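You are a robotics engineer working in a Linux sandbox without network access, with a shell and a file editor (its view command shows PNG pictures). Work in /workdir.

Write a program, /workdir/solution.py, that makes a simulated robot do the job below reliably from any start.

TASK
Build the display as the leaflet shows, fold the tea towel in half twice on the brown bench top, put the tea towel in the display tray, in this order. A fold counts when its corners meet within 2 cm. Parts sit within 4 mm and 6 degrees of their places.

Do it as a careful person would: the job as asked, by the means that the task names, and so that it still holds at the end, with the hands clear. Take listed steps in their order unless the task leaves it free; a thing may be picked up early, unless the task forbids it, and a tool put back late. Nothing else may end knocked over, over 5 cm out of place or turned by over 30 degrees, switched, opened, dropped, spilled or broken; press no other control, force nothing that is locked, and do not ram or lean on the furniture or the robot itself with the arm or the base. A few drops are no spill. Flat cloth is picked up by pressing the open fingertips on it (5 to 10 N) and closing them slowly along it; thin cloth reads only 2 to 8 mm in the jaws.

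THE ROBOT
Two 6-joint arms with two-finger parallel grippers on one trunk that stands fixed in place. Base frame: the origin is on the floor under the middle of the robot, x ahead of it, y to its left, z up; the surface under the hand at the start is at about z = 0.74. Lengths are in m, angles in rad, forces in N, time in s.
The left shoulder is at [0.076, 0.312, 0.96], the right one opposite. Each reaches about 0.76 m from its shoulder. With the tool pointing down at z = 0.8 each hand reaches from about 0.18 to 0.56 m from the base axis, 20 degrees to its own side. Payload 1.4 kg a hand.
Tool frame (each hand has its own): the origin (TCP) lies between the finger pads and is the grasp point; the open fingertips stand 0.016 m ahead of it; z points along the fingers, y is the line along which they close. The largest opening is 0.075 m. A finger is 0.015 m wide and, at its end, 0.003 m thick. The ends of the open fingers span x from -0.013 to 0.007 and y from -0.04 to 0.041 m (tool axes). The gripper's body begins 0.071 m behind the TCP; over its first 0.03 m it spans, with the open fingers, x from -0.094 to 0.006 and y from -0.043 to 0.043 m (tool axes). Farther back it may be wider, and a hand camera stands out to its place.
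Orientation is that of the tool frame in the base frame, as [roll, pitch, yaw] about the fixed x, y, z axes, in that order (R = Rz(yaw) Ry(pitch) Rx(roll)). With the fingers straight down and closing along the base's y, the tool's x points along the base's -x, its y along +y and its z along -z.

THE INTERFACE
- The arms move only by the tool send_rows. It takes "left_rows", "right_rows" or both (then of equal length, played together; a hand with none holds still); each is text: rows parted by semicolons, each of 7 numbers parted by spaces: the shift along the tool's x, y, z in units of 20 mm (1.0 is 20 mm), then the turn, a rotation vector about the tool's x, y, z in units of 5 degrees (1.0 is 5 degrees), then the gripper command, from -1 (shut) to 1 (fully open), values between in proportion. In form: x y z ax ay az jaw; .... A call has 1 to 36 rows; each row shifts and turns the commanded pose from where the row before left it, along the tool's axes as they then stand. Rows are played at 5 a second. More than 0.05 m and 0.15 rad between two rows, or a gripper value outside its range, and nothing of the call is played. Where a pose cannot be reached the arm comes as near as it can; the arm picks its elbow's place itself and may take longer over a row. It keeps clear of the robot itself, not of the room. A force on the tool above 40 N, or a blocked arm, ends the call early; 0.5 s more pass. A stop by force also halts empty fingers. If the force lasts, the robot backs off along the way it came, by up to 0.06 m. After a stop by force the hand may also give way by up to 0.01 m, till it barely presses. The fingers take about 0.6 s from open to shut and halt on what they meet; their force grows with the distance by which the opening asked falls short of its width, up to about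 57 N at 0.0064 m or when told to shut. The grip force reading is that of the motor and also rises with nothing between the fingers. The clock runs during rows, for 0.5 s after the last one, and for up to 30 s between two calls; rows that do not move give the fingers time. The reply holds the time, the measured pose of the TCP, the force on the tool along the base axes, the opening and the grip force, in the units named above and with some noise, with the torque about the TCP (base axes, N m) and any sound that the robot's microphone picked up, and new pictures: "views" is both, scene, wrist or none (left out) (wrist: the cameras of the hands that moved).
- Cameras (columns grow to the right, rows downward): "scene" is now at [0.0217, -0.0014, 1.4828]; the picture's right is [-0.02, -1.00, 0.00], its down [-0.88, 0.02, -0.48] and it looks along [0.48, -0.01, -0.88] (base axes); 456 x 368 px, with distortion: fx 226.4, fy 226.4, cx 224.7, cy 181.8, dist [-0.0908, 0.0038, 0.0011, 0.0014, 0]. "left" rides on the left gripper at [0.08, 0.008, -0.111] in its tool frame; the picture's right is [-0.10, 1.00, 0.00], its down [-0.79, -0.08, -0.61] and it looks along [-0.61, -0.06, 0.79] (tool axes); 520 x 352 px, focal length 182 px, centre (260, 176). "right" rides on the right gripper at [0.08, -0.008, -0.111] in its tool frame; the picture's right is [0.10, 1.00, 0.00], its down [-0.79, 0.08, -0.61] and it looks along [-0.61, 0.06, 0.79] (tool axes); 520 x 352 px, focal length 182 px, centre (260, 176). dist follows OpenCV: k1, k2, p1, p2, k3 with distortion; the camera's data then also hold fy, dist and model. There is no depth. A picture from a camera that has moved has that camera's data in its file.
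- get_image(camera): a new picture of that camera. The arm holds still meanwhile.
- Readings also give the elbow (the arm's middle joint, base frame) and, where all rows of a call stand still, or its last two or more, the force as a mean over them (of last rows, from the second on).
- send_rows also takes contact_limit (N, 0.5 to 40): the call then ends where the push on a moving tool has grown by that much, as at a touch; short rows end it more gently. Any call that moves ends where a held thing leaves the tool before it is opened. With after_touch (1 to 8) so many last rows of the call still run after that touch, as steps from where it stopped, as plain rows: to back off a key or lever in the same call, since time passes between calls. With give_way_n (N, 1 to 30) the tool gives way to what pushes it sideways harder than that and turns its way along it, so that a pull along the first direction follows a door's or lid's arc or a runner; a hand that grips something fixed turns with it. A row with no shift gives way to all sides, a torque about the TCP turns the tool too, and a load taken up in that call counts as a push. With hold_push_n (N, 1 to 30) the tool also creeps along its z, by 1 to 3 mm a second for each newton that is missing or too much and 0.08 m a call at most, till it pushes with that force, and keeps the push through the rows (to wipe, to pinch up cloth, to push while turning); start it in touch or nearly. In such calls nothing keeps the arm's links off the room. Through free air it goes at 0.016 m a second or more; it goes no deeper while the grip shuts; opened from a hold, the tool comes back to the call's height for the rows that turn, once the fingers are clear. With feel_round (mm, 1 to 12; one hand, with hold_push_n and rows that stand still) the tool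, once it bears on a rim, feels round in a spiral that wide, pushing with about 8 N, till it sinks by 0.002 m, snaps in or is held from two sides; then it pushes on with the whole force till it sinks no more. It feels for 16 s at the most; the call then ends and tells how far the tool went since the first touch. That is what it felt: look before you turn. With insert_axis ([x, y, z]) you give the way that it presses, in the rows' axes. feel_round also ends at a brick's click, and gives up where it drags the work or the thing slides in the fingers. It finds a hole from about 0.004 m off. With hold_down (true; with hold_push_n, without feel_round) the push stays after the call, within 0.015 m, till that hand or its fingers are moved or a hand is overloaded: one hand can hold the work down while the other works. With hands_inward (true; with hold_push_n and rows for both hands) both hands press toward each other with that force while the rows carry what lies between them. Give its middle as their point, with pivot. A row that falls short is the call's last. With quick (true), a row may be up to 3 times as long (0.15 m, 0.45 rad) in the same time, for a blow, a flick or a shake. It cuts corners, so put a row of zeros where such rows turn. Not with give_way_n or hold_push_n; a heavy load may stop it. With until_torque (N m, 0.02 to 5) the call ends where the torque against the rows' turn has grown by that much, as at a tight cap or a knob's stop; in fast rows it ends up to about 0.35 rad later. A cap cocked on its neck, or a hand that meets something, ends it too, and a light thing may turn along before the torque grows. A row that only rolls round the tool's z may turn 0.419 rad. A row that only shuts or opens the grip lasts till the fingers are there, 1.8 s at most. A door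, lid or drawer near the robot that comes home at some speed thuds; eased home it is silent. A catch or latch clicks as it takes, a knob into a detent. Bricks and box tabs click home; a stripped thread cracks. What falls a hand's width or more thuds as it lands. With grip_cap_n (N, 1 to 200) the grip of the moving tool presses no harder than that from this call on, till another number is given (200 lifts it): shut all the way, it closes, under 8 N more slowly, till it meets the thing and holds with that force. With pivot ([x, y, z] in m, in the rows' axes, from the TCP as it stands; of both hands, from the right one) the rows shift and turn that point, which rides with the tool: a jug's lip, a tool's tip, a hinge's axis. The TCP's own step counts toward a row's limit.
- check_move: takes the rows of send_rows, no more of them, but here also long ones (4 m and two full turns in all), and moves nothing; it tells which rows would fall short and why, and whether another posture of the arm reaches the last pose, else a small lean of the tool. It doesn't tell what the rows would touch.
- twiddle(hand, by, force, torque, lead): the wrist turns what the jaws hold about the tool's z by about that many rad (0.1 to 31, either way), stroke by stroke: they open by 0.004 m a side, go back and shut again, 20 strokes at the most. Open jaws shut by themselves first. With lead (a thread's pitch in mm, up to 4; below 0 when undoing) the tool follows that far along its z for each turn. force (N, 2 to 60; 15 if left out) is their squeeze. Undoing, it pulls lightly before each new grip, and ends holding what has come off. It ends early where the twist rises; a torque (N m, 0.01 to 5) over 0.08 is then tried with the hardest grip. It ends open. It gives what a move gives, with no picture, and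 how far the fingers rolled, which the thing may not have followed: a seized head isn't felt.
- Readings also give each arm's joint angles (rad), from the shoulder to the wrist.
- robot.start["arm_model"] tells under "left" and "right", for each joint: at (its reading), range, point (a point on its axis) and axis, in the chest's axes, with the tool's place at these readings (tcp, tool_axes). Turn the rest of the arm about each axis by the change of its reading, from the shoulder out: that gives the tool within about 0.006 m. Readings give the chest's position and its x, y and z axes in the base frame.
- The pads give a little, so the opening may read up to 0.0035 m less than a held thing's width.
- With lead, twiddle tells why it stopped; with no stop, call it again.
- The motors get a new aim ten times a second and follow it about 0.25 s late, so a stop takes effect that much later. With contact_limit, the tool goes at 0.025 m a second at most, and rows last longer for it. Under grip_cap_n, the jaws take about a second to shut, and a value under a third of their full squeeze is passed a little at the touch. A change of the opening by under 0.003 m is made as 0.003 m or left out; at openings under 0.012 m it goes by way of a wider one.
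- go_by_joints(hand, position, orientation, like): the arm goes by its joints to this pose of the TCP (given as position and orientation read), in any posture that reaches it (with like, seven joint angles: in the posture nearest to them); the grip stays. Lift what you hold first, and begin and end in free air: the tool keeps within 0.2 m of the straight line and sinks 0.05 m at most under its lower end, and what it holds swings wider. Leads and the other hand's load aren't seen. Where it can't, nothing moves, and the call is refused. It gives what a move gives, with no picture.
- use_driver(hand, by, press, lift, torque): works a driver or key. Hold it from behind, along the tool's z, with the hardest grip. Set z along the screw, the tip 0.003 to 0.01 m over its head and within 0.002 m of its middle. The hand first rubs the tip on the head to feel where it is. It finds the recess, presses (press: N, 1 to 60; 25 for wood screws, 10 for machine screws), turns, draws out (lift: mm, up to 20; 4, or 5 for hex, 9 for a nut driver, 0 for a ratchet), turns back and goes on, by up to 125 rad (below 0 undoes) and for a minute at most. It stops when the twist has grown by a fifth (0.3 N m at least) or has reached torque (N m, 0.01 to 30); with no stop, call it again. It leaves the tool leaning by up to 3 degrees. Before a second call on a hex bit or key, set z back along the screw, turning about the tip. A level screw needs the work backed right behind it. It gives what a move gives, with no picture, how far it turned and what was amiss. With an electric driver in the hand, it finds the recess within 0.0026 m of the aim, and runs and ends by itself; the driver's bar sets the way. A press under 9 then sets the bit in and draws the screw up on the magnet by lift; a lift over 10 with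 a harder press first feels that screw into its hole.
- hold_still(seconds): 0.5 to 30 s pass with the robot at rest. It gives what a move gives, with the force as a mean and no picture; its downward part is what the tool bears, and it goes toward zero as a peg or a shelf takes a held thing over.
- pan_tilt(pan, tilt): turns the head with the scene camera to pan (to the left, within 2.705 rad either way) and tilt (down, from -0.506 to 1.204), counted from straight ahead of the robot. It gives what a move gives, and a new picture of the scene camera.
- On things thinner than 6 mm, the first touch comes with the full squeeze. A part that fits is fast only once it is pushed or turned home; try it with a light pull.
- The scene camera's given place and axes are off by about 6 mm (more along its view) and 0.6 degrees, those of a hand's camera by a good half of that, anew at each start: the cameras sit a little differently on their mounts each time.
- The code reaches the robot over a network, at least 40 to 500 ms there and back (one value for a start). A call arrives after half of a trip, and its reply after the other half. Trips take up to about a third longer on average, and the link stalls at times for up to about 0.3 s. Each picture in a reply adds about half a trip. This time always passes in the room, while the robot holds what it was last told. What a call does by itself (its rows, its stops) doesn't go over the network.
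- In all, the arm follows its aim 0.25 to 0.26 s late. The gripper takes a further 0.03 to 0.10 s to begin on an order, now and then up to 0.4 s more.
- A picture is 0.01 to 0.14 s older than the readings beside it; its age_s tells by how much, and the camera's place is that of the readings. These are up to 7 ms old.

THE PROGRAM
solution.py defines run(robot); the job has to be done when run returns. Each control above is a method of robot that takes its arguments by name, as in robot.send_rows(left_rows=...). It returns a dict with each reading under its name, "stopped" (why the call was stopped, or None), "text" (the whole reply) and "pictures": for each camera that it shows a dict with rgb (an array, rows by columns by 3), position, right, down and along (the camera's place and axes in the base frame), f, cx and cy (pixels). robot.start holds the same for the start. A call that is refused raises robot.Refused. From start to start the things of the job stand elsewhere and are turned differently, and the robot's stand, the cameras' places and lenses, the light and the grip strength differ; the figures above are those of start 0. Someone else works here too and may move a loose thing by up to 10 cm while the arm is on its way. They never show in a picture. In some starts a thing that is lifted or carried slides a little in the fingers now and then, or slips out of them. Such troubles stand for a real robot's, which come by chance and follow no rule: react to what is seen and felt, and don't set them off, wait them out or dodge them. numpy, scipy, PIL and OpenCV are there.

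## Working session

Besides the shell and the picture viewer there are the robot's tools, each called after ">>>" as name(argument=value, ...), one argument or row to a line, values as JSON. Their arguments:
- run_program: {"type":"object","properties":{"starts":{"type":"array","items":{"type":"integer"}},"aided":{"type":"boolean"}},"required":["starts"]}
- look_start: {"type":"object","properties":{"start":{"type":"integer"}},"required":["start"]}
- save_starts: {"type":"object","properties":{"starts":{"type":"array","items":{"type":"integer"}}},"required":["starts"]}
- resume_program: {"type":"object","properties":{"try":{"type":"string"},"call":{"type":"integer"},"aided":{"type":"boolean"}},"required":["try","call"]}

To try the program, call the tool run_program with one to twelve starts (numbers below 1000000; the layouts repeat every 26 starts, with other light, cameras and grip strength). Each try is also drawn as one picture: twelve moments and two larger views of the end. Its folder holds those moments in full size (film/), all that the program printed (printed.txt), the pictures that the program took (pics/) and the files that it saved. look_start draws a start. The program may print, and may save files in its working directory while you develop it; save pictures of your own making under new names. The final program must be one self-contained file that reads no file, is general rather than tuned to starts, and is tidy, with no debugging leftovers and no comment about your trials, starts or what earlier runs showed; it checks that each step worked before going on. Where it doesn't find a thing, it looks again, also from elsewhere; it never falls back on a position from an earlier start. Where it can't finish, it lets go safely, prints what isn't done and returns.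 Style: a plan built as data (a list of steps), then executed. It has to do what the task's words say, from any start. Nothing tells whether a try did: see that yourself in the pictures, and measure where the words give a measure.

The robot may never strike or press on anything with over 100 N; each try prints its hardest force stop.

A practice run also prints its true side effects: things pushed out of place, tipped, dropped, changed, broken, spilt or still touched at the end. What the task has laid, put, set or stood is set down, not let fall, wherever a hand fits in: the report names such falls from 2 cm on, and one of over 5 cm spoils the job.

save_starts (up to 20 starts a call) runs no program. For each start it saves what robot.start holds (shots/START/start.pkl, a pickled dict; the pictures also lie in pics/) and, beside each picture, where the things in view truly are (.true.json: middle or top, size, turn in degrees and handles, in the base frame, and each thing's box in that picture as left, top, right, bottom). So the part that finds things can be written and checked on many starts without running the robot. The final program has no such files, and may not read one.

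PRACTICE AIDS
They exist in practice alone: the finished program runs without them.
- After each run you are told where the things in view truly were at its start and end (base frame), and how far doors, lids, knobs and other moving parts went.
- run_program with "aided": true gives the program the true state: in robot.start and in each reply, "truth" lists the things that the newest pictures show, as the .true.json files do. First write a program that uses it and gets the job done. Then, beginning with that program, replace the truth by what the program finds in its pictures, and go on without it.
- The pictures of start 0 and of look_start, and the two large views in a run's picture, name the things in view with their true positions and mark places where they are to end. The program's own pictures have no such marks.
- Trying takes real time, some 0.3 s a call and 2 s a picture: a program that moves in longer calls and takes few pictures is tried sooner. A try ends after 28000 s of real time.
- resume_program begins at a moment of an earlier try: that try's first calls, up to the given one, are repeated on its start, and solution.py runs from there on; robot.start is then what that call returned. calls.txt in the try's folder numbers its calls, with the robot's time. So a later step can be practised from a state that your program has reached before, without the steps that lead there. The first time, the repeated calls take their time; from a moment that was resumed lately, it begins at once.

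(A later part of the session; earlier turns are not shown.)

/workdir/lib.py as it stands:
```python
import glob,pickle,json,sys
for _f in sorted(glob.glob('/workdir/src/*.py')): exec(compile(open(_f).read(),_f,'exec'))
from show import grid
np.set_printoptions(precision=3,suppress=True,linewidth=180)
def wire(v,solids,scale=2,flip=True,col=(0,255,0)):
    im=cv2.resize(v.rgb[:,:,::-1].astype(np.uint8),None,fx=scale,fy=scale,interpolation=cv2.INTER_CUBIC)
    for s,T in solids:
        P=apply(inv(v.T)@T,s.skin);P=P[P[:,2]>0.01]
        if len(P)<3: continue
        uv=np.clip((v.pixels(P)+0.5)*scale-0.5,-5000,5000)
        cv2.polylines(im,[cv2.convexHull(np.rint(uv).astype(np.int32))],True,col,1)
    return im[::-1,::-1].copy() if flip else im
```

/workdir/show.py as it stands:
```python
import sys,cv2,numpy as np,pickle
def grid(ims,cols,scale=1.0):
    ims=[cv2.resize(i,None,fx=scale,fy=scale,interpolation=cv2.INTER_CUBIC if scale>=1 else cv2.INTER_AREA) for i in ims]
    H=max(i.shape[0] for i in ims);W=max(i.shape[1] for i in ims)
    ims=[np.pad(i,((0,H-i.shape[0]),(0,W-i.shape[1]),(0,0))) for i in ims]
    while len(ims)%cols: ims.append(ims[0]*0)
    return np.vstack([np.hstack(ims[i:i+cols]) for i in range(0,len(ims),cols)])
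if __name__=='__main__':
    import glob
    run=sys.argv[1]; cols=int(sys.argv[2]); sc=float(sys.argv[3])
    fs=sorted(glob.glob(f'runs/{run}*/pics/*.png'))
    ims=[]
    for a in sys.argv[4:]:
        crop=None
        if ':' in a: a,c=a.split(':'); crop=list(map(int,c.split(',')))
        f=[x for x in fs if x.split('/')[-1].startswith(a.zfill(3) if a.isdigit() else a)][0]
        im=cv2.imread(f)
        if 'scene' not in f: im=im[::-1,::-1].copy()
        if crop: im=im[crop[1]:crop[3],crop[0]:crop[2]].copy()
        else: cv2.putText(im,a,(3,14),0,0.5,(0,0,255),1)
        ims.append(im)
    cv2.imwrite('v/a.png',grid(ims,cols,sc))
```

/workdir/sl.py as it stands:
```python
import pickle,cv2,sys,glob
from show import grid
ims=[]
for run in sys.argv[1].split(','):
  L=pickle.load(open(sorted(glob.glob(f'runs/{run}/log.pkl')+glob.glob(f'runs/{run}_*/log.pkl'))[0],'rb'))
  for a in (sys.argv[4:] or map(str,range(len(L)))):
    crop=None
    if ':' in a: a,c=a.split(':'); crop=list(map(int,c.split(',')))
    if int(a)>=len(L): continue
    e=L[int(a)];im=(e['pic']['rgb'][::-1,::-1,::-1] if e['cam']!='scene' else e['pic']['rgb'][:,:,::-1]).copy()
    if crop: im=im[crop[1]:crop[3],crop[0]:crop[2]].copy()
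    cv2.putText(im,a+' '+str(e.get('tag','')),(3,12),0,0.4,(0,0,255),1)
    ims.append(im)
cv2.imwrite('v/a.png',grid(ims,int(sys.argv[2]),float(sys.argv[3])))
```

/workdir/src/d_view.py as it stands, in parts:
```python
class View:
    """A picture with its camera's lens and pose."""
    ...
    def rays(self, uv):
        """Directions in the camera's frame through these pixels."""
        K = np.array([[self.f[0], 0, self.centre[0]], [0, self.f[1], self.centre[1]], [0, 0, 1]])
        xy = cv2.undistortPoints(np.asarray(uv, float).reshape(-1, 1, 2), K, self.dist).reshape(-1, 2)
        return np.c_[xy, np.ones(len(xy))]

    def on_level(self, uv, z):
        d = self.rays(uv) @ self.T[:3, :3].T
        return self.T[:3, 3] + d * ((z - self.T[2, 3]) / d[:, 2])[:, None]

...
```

>>> run_program(
  starts=[28,32,33,35,37,41,47,49],
  aided=true,
)

```text
start 28: the program crashed; ended at 7 s after 4 calls; force stops 0; side effects: none; picture: runs/012_start28/film.png
truly, at the start (base frame, m): display tray middle [0.507, -0.542, 0.754], turned 55.0 degrees; sign post middle [0.467, 0.33, 0.799], turned 172.0 degrees; sign post middle [0.46, 0.286, 0.799], turned 172.0 degrees; dark green sign middle [0.323, 0.237, 0.765], turned -122.0 degrees; cream label block middle [0.66, 0.181, 0.763], turned 156.0 degrees; little woven hoop middle [0.451, 0.221, 0.788], turned -98.0 degrees; tea towel middle [0.445, -0.09, 0.741], its own corners [[0.279, -0.323, 0.741], [0.596, -0.327, 0.745], [0.604, 0.135, 0.741], [0.287, 0.138, 0.741]], 100% lying open; brown bench top top [0.63, -0.1, 0.74], turned -90.0 degrees; display tray top [0.517, -0.549, 0.745], turned 55.0 degrees; post block middle [0.458, 0.271, 0.751], turned -98.0 degrees
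truly, at the end (base frame, m): display tray middle [0.507, -0.542, 0.754], turned 55.0 degrees; sign post middle [0.467, 0.33, 0.799], turned 172.0 degrees; sign post middle [0.46, 0.286, 0.799], turned 172.0 degrees; dark green sign middle [0.323, 0.237, 0.765], turned -122.0 degrees; cream label block middle [0.66, 0.181, 0.763], turned 156.0 degrees; little woven hoop middle [0.451, 0.221, 0.788], turned -98.0 degrees; tea towel middle [0.445, -0.09, 0.741], its own corners [[0.279, -0.323, 0.741], [0.596, -0.327, 0.745], [0.604, 0.135, 0.741], [0.287, 0.138, 0.741]], 100% lying open; brown bench top top [0.63, -0.1, 0.74], turned -90.0 degrees; display tray top [0.517, -0.549, 0.745], turned 55.0 degrees
Traceback (most recent call last):
  File "solution.py", line 304, in run
    c={'right':tr['display tray'],'left':(2*tr['post block']+tr['cream label block']+tr['dark green sign'])/4}
                                            ~~^^^^^^^^^^^^^^
KeyError: 'post block'

start 32: the program crashed; ended at 7 s after 4 calls; force stops 0; side effects: none; picture: runs/012_start32/film.png
truly, at the start (base frame, m): display tray middle [0.566, -0.542, 0.754], turned 91.0 degrees; sign post middle [0.453, 0.36, 0.799], turned -161.0 degrees; sign post middle [0.467, 0.318, 0.799], turned -161.0 degrees; dark green sign middle [0.306, 0.239, 0.765], turned -30.0 degrees; cream label block middle [0.62, 0.25, 0.763], turned 62.0 degrees; little woven hoop middle [0.488, 0.256, 0.788], turned -71.0 degrees; tea towel middle [0.412, -0.098, 0.741], its own corners [[0.236, -0.323, 0.741], [0.552, -0.341, 0.745], [0.582, 0.119, 0.741], [0.265, 0.137, 0.741]], 100% lying open; brown bench top top [0.58, -0.1, 0.74], turned -90.0 degrees; display tray top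 [0.578, -0.542, 0.745], turned 91.0 degrees; post block middle [0.472, 0.303, 0.751], turned -71.0 degrees
truly, at the end (base frame, m): display tray middle [0.566, -0.542, 0.754], turned 91.0 degrees; sign post middle [0.453, 0.36, 0.799], turned -161.0 degrees; sign post middle [0.467, 0.318, 0.799], turned -161.0 degrees; dark green sign middle [0.306, 0.239, 0.765], turned -30.0 degrees; cream label block middle [0.62, 0.25, 0.763], turned 62.0 degrees; little woven hoop middle [0.488, 0.256, 0.788], turned -71.0 degrees; tea towel middle [0.412, -0.098, 0.741], its own corners [[0.236, -0.323, 0.741], [0.552, -0.341, 0.745], [0.582, 0.119, 0.741], [0.265, 0.137, 0.741]], 100% lying open; brown bench top top [0.58, -0.1, 0.74], turned -90.0 degrees; display tray top [0.578, -0.542, 0.745], turned 91.0 degrees
Traceback (most recent call last):
  File "solution.py", line 304, in run
    c={'right':tr['display tray'],'left':(2*tr['post block']+tr['cream label block']+tr['dark green sign'])/4}
                                            ~~^^^^^^^^^^^^^^
KeyError: 'post block'

start 33: the program ran to its end; ended at 36 s after 22 calls; force stops 0; side effects: none; picture: runs/012_start33/film.png
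truly, at the start (base frame, m): display tray middle [0.54, -0.397, 0.754], turned 119.0 degrees; sign post middle [0.475, 0.465, 0.799], turned 168.0 degrees; sign post middle [0.466, 0.421, 0.799], turned 168.0 degrees; dark green sign middle [0.368, 0.418, 0.765], turned -106.0 degrees; cream label block middle [0.707, 0.38, 0.763], turned 108.0 degrees; little woven hoop middle [0.452, 0.357, 0.788], turned -102.0 degrees; tea towel middle [0.445, 0.06, 0.741], its own corners [[0.279, -0.173, 0.741], [0.596, -0.177, 0.745], [0.604, 0.285, 0.741], [0.287, 0.288, 0.741]], 100% lying open; brown bench top top [0.63, 0.05, 0.74], turned -90.0 degrees; display tray top [0.55, -0.391, 0.745], turned 119.0 degrees; post block middle [0.463, 0.406, 0.751], turned -102.0 degrees
truly, at the end (base frame, m): display tray middle [0.54, -0.397, 0.754], turned 119.0 degrees; sign post middle [0.475, 0.465, 0.799], turned 168.0 degrees; sign post middle [0.466, 0.421, 0.799], turned 168.0 degrees; dark green sign middle [0.368, 0.418, 0.765], turned -106.0 degrees; cream label block middle [0.707, 0.38, 0.763], turned 108.0 degrees; little woven hoop middle [0.452, 0.357, 0.788], turned -102.0 degrees; tea towel middle [0.445, 0.06, 0.741], its own corners [[0.279, -0.173, 0.741], [0.596, -0.177, 0.745], [0.604, 0.285, 0.741], [0.287, 0.288, 0.741]], 100% lying open; brown bench top top [0.63, 0.05, 0.74], turned -90.0 degrees; display tray top [0.55, -0.391, 0.745], turned 119.0 degrees; post block middle [0.463, 0.406, 0.751], turned -102.0 degrees; display leaflet middle [0.769, 0.102, 0.873], turned -75.0 degrees

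start 35: the program ran to its end; ended at 31 s after 21 calls; force stops 0; side effects: none; picture: runs/012_start35/film.png
truly, at the start (base frame, m): display tray middle [0.337, -0.321, 0.754], turned -95.0 degrees; sign post middle [0.419, 0.512, 0.799], turned -150.0 degrees; sign post middle [0.441, 0.473, 0.799], turned -150.0 degrees; dark green sign middle [0.247, 0.535, 0.765], turned 173.0 degrees; cream label block middle [0.482, 0.305, 0.763], turned 180.0 degrees; little woven hoop middle [0.473, 0.416, 0.788], turned -60.0 degrees; tea towel middle [0.345, 0.06, 0.741], its own corners [[0.179, -0.173, 0.741], [0.496, -0.177, 0.745], [0.504, 0.285, 0.741], [0.187, 0.288, 0.741]], 100% lying open; brown bench top top [0.53, 0.05, 0.74], turned -90.0 degrees; display tray top [0.325, -0.32, 0.745], turned -95.0 degrees; post block middle [0.448, 0.46, 0.751], turned -60.0 degrees
truly, at the end (base frame, m): display tray middle [0.337, -0.321, 0.754], turned -95.0 degrees; sign post middle [0.419, 0.512, 0.799], turned -150.0 degrees; sign post middle [0.441, 0.473, 0.799], turned -150.0 degrees; dark green sign middle [0.247, 0.535, 0.765], turned 173.0 degrees; cream label block middle [0.482, 0.305, 0.763], turned 180.0 degrees; little woven hoop middle [0.473, 0.416, 0.788], turned -60.0 degrees; tea towel middle [0.345, 0.06, 0.741], its own corners [[0.179, -0.173, 0.741], [0.496, -0.177, 0.745], [0.504, 0.285, 0.741], [0.187, 0.288, 0.741]], 100% lying open; brown bench top top [0.53, 0.05, 0.74], turned -90.0 degrees; display tray top [0.325, -0.32, 0.745], turned -95.0 degrees; post block middle [0.448, 0.46, 0.751], turned -60.0 degrees

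start 37: the program ran to its end; ended at 29 s after 22 calls; force stops 0; side effects: none; picture: runs/012_start37/film.png
truly, at the start (base frame, m): display tray middle [0.382, -0.369, 0.754], turned -12.0 degrees; sign post middle [0.555, 0.518, 0.799], turned 155.0 degrees; sign post middle [0.536, 0.478, 0.799], turned 155.0 degrees; dark green sign middle [0.31, 0.403, 0.765], turned 147.0 degrees; cream label block middle [0.331, 0.539, 0.763], turned 43.0 degrees; little woven hoop middle [0.508, 0.419, 0.788], turned -115.0 degrees; tea towel middle [0.447, 0.047, 0.741], its own corners [[0.239, -0.149, 0.741], [0.548, -0.215, 0.745], [0.648, 0.236, 0.741], [0.337, 0.302, 0.741]], 100% lying open; brown bench top top [0.58, 0.05, 0.74], turned -90.0 degrees; display tray top [0.379, -0.38, 0.745], turned -12.0 degrees; post block middle [0.529, 0.464, 0.751], turned -115.0 degrees
truly, at the end (base frame, m): display tray middle [0.382, -0.369, 0.754], turned -12.0 degrees; sign post middle [0.555, 0.518, 0.799], turned 155.0 degrees; sign post middle [0.536, 0.478, 0.799], turned 155.0 degrees; dark green sign middle [0.31, 0.403, 0.765], turned 147.0 degrees; cream label block middle [0.331, 0.539, 0.763], turned 43.0 degrees; little woven hoop middle [0.508, 0.419, 0.788], turned -115.0 degrees; tea towel middle [0.447, 0.047, 0.741], its own corners [[0.239, -0.149, 0.741], [0.548, -0.215, 0.745], [0.648, 0.236, 0.741], [0.337, 0.302, 0.741]], 100% lying open; brown bench top top [0.58, 0.05, 0.74], turned -90.0 degrees; display tray top [0.379, -0.38, 0.745], turned -12.0 degrees; post block middle [0.529, 0.464, 0.751], turned -115.0 degrees

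start 41: the program ran to its end; ended at 29 s after 22 calls; force stops 0; side effects: none; picture: runs/012_start41/film.png
truly, at the start (base frame, m): display tray middle [0.479, -0.342, 0.754], turned 103.0 degrees; sign post middle [0.522, 0.522, 0.799], turned -154.0 degrees; sign post middle [0.542, 0.481, 0.799], turned -154.0 degrees; dark green sign middle [0.443, 0.622, 0.765], turned -165.0 degrees; cream label block middle [0.369, 0.465, 0.763], turned -140.0 degrees; little woven hoop middle [0.571, 0.423, 0.788], turned -64.0 degrees; tea towel middle [0.395, 0.11, 0.741], its own corners [[0.229, -0.123, 0.741], [0.546, -0.127, 0.745], [0.554, 0.335, 0.741], [0.237, 0.338, 0.741]], 100% lying open; brown bench top top [0.58, 0.1, 0.74], turned -90.0 degrees; display tray top [0.491, -0.339, 0.745], turned 103.0 degrees; post block middle [0.549, 0.468, 0.751], turned -64.0 degrees
truly, at the end (base frame, m): display tray middle [0.479, -0.342, 0.754], turned 103.0 degrees; sign post middle [0.522, 0.522, 0.799], turned -154.0 degrees; sign post middle [0.542, 0.481, 0.799], turned -154.0 degrees; dark green sign middle [0.443, 0.622, 0.765], turned -165.0 degrees; cream label block middle [0.369, 0.465, 0.763], turned -140.0 degrees; little woven hoop middle [0.571, 0.423, 0.788], turned -64.0 degrees; tea towel middle [0.395, 0.11, 0.741], its own corners [[0.229, -0.123, 0.741], [0.546, -0.127, 0.745], [0.554, 0.335, 0.741], [0.237, 0.338, 0.741]], 100% lying open; brown bench top top [0.58, 0.1, 0.74], turned -90.0 degrees; display tray top [0.491, -0.339, 0.745], turned 103.0 degrees; post block middle [0.549, 0.468, 0.751], turned -64.0 degrees

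start 47: the program crashed; ended at 6 s after 4 calls; force stops 0; side effects: none; picture: runs/012_start47/film.png
truly, at the start (base frame, m): display tray middle [0.417, -0.504, 0.754], turned -8.0 degrees; sign post middle [0.447, 0.349, 0.799], turned -168.0 degrees; sign post middle [0.457, 0.305, 0.799], turned -168.0 degrees; dark green sign middle [0.373, 0.46, 0.765], turned -90.0 degrees; cream label block middle [0.344, 0.268, 0.763], turned 34.0 degrees; little woven hoop middle [0.47, 0.242, 0.788], turned -78.0 degrees; tea towel middle [0.379, -0.048, 0.741], its own corners [[0.192, -0.264, 0.741], [0.507, -0.298, 0.745], [0.559, 0.16, 0.741], [0.244, 0.194, 0.741]], 100% lying open; brown bench top top [0.58, -0.05, 0.74], turned -90.0 degrees; display tray top [0.415, -0.516, 0.745], turned -8.0 degrees; post block middle [0.46, 0.291, 0.751], turned -78.0 degrees
truly, at the end (base frame, m): display tray middle [0.417, -0.504, 0.754], turned -8.0 degrees; sign post middle [0.447, 0.349, 0.799], turned -168.0 degrees; sign post middle [0.457, 0.305, 0.799], turned -168.0 degrees; dark green sign middle [0.373, 0.46, 0.765], turned -90.0 degrees; cream label block middle [0.344, 0.268, 0.763], turned 34.0 degrees; little woven hoop middle [0.47, 0.242, 0.788], turned -78.0 degrees; tea towel middle [0.379, -0.048, 0.741], its own corners [[0.192, -0.264, 0.741], [0.507, -0.298, 0.745], [0.559, 0.16, 0.741], [0.244, 0.194, 0.741]], 100% lying open; brown bench top top [0.58, -0.05, 0.74], turned -90.0 degrees; display tray top [0.415, -0.516, 0.745], turned -8.0 degrees
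Traceback (most recent call last):
  File "solution.py", line 304, in run
    c={'right':tr['display tray'],'left':(2*tr['post block']+tr['cream label block']+tr['dark green sign'])/4}
                                            ~~^^^^^^^^^^^^^^
KeyError: 'post block'

start 49: the program crashed; ended at 6 s after 4 calls; force stops 0; side effects: none; picture: runs/012_start49/film.png
truly, at the start (base frame, m): display tray middle [0.453, -0.516, 0.754], turned -94.0 degrees; sign post middle [0.626, 0.325, 0.799], turned 173.0 degrees; sign post middle [0.621, 0.28, 0.799], turned 173.0 degrees; dark green sign middle [0.375, 0.327, 0.765], turned 70.0 degrees; cream label block middle [0.469, 0.23, 0.763], turned -179.0 degrees; little woven hoop middle [0.613, 0.216, 0.788], turned -97.0 degrees; tea towel middle [0.445, -0.09, 0.741], its own corners [[0.279, -0.323, 0.741], [0.596, -0.327, 0.745], [0.604, 0.135, 0.741], [0.287, 0.138, 0.741]], 100% lying open; brown bench top top [0.63, -0.1, 0.74], turned -90.0 degrees; display tray top [0.441, -0.515, 0.745], turned -94.0 degrees; post block middle [0.619, 0.265, 0.751], turned -97.0 degrees
truly, at the end (base frame, m): display tray middle [0.453, -0.516, 0.754], turned -94.0 degrees; sign post middle [0.626, 0.325, 0.799], turned 173.0 degrees; sign post middle [0.621, 0.28, 0.799], turned 173.0 degrees; dark green sign middle [0.375, 0.327, 0.765], turned 70.0 degrees; cream label block middle [0.469, 0.23, 0.763], turned -179.0 degrees; little woven hoop middle [0.613, 0.216, 0.788], turned -97.0 degrees; tea towel middle [0.445, -0.09, 0.741], its own corners [[0.279, -0.323, 0.741], [0.596, -0.327, 0.745], [0.604, 0.135, 0.741], [0.287, 0.138, 0.741]], 100% lying open; brown bench top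 top [0.63, -0.1, 0.74], turned -90.0 degrees; display tray top [0.441, -0.515, 0.745], turned -94.0 degrees
Traceback (most recent call last):
  File "solution.py", line 304, in run
    c={'right':tr['display tray'],'left':(2*tr['post block']+tr['cream label block']+tr['dark green sign'])/4}
                                            ~~^^^^^^^^^^^^^^
KeyError: 'post block'
```

```bash
nproc; uptime
```

```text
2
 05:06:40 up 48 min,  0 users,  load average: 0.02, 0.01, 0.00
```

```bash
cd /workdir && python3 sl.py 012_start28,012_start33,012_start47,012_start35 2 1.7 2:0,40,456,290
```

```text
(no output)
```

View /workdir/v/a.png

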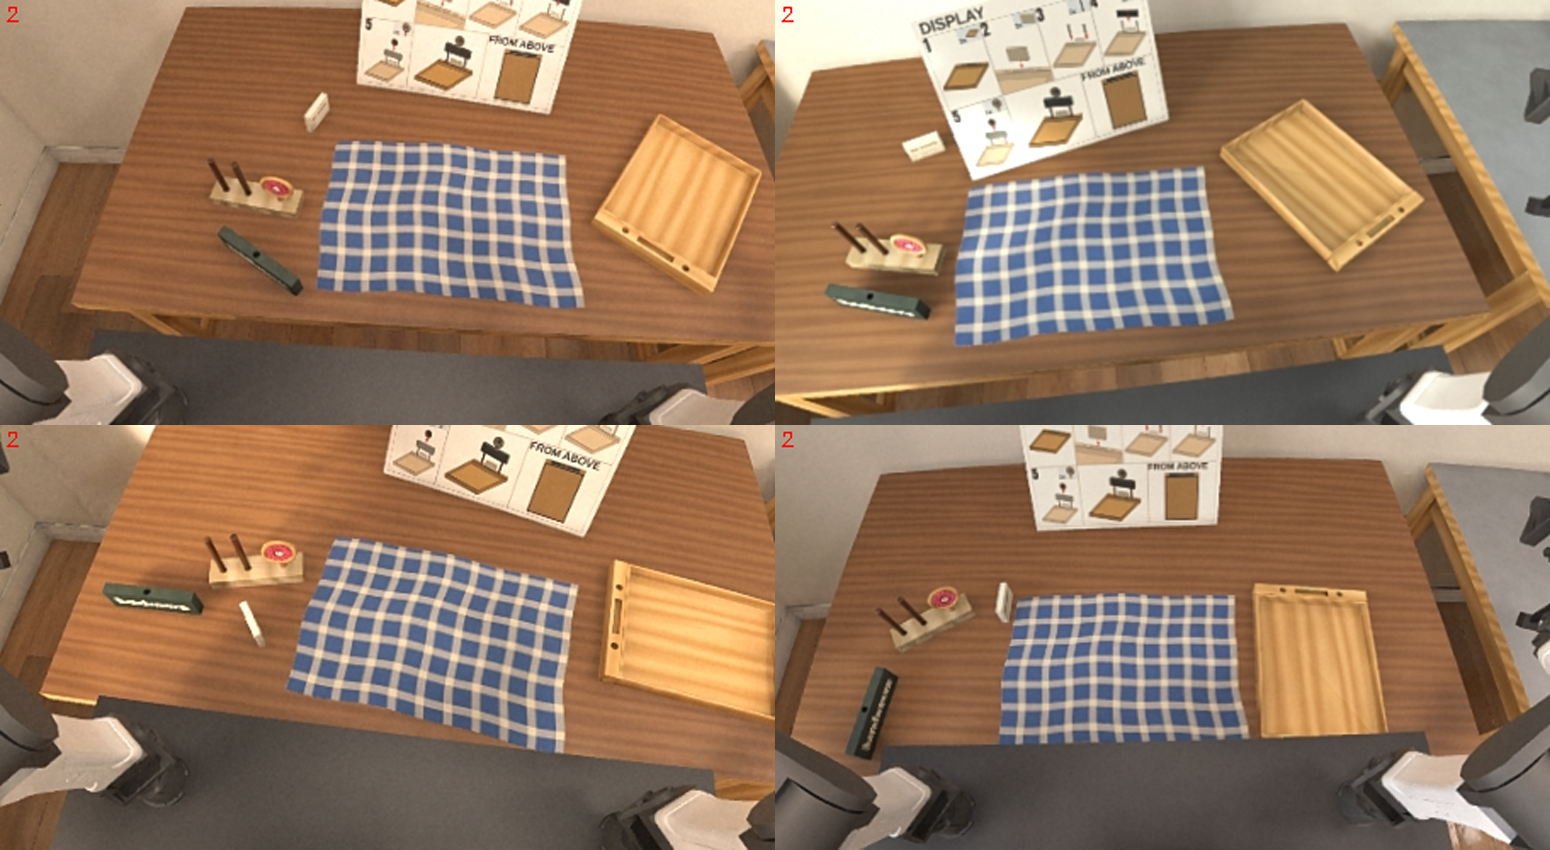

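```bash
cd /workdir && cat > t7.py <<'E'
from lib import *
L=pickle.load(open('runs/012_start35/log.pkl','rb'));v=View(L[2]['pic'])
for z in (0.86,0.875,0.89): print(z,v.on_level([[(885-775)/1.7,(746-425)/1.7+40],[(1424-775)/1.7,(732-425)/1.7+40]],z))
L=pickle.load(open('runs/011_start3/log.pkl','rb'));v=View(L[0]['pic'])
for px in [(533,443),(541,503)]:
    uv=np.array([[519-(130+px[0]/2.4),351-(110+px[1]/2.4)]]);d=v.rays(uv)[0]@v.T[:3,:3].T
    print(v.T[:3,3]+d*((-0.4-v.T[1,3])/d[1]))
E
python3 t7.py; python3 sl.py 012_start33,012_start35 3 1.0 0 1 4 6 8 9 10 12 13
```

```text
0.86 [[ 0.16   0.424  0.86 ]
 [ 0.156 -0.435  0.86 ]]
0.875 [[ 0.157  0.414  0.875]
 [ 0.152 -0.424  0.875]]
0.89 [[ 0.153  0.403  0.89 ]
 [ 0.149 -0.414  0.89 ]]
[ 0.178 -0.4    0.875]
[ 0.185 -0.4    0.82 ]
```

View /workdir/v/a.png

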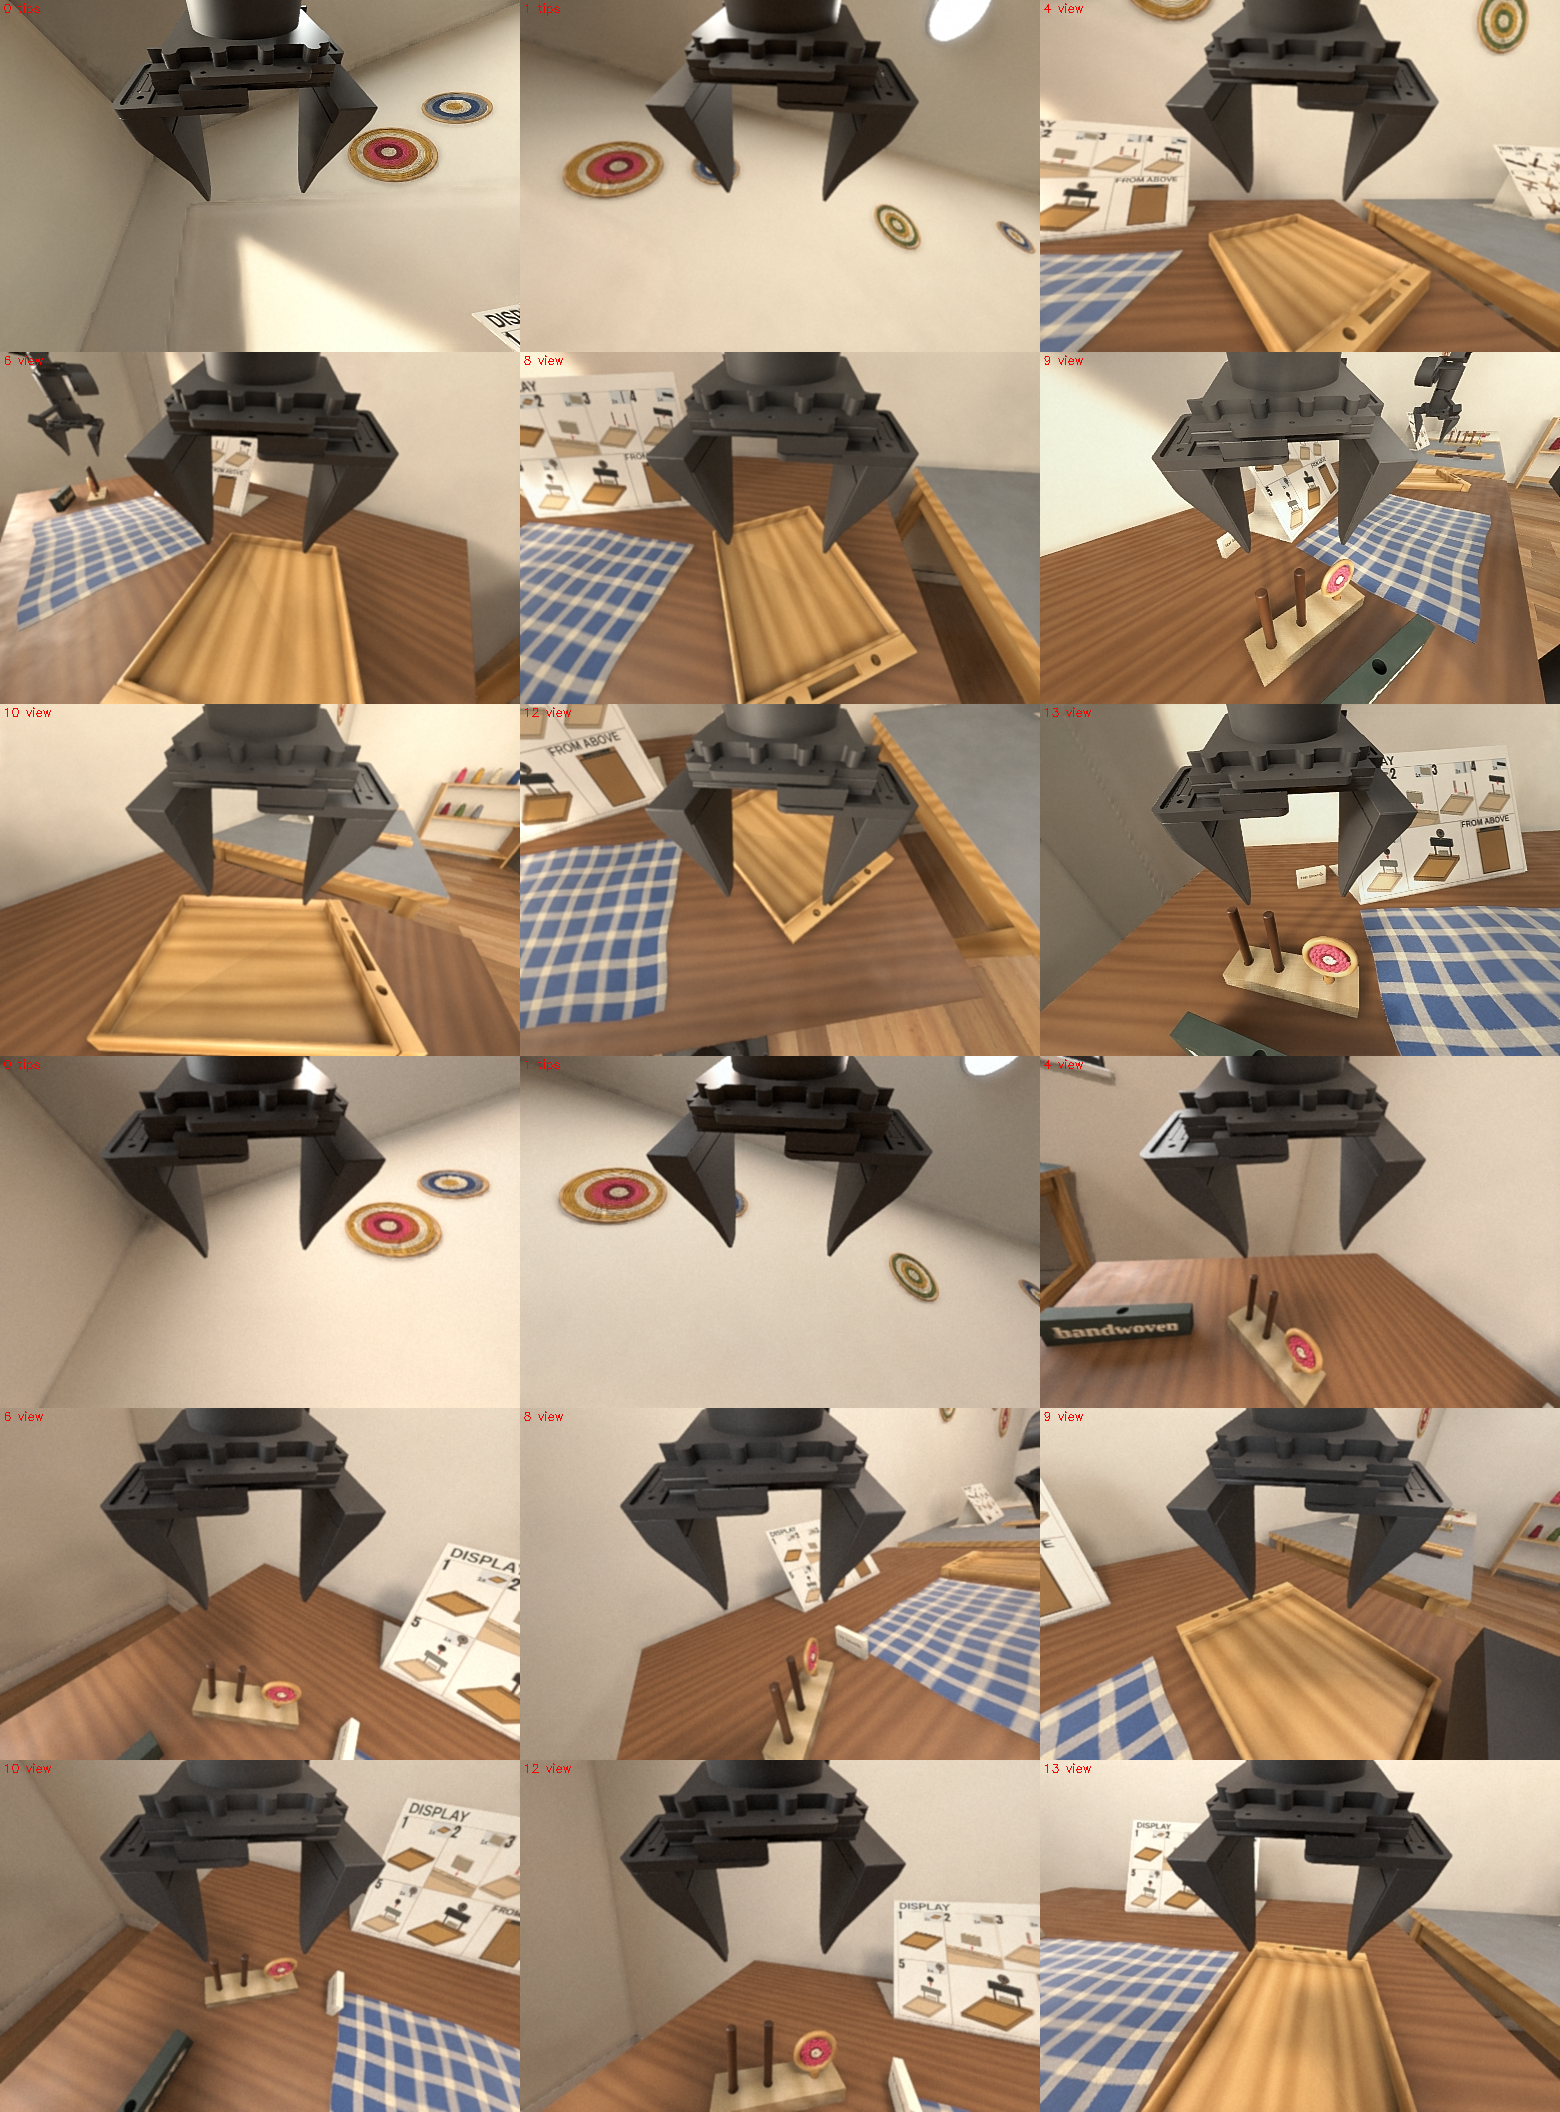

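```bash
cd /workdir && python3 - <<'E'
from lib import *
ims=[]
for run in ['012_start33','007_start9','007_start12','012_start37','012_start41']:
  for e in pickle.load(open(f'runs/{run}/log.pkl','rb')):
    if e['cam']!='left' or e['tag']!='view': continue
    v=View(e['pic']);rgb=v.rgb
    m=(rgb[...,0]>1.7*rgb[...,1])&(rgb[...,2]>1.05*rgb[...,1]);m=ndimage.binary_opening(m)
    if m.sum()<250: continue
    c=np.argwhere(m).mean(0).astype(int);p=np.pad(rgb,((60,60),(60,60),(0,0)))[c[0]+5:c[0]+105,c[1]+10:c[1]+110]
    ims.append((m.sum(),p[::-1,::-1,::-1].astype(np.uint8)))
ims.sort(key=lambda t:-t[0])
cv2.imwrite('v/a.png',grid([i[1] for i in ims[:8]],4,3.6))
E
```

```text
(no output)
```

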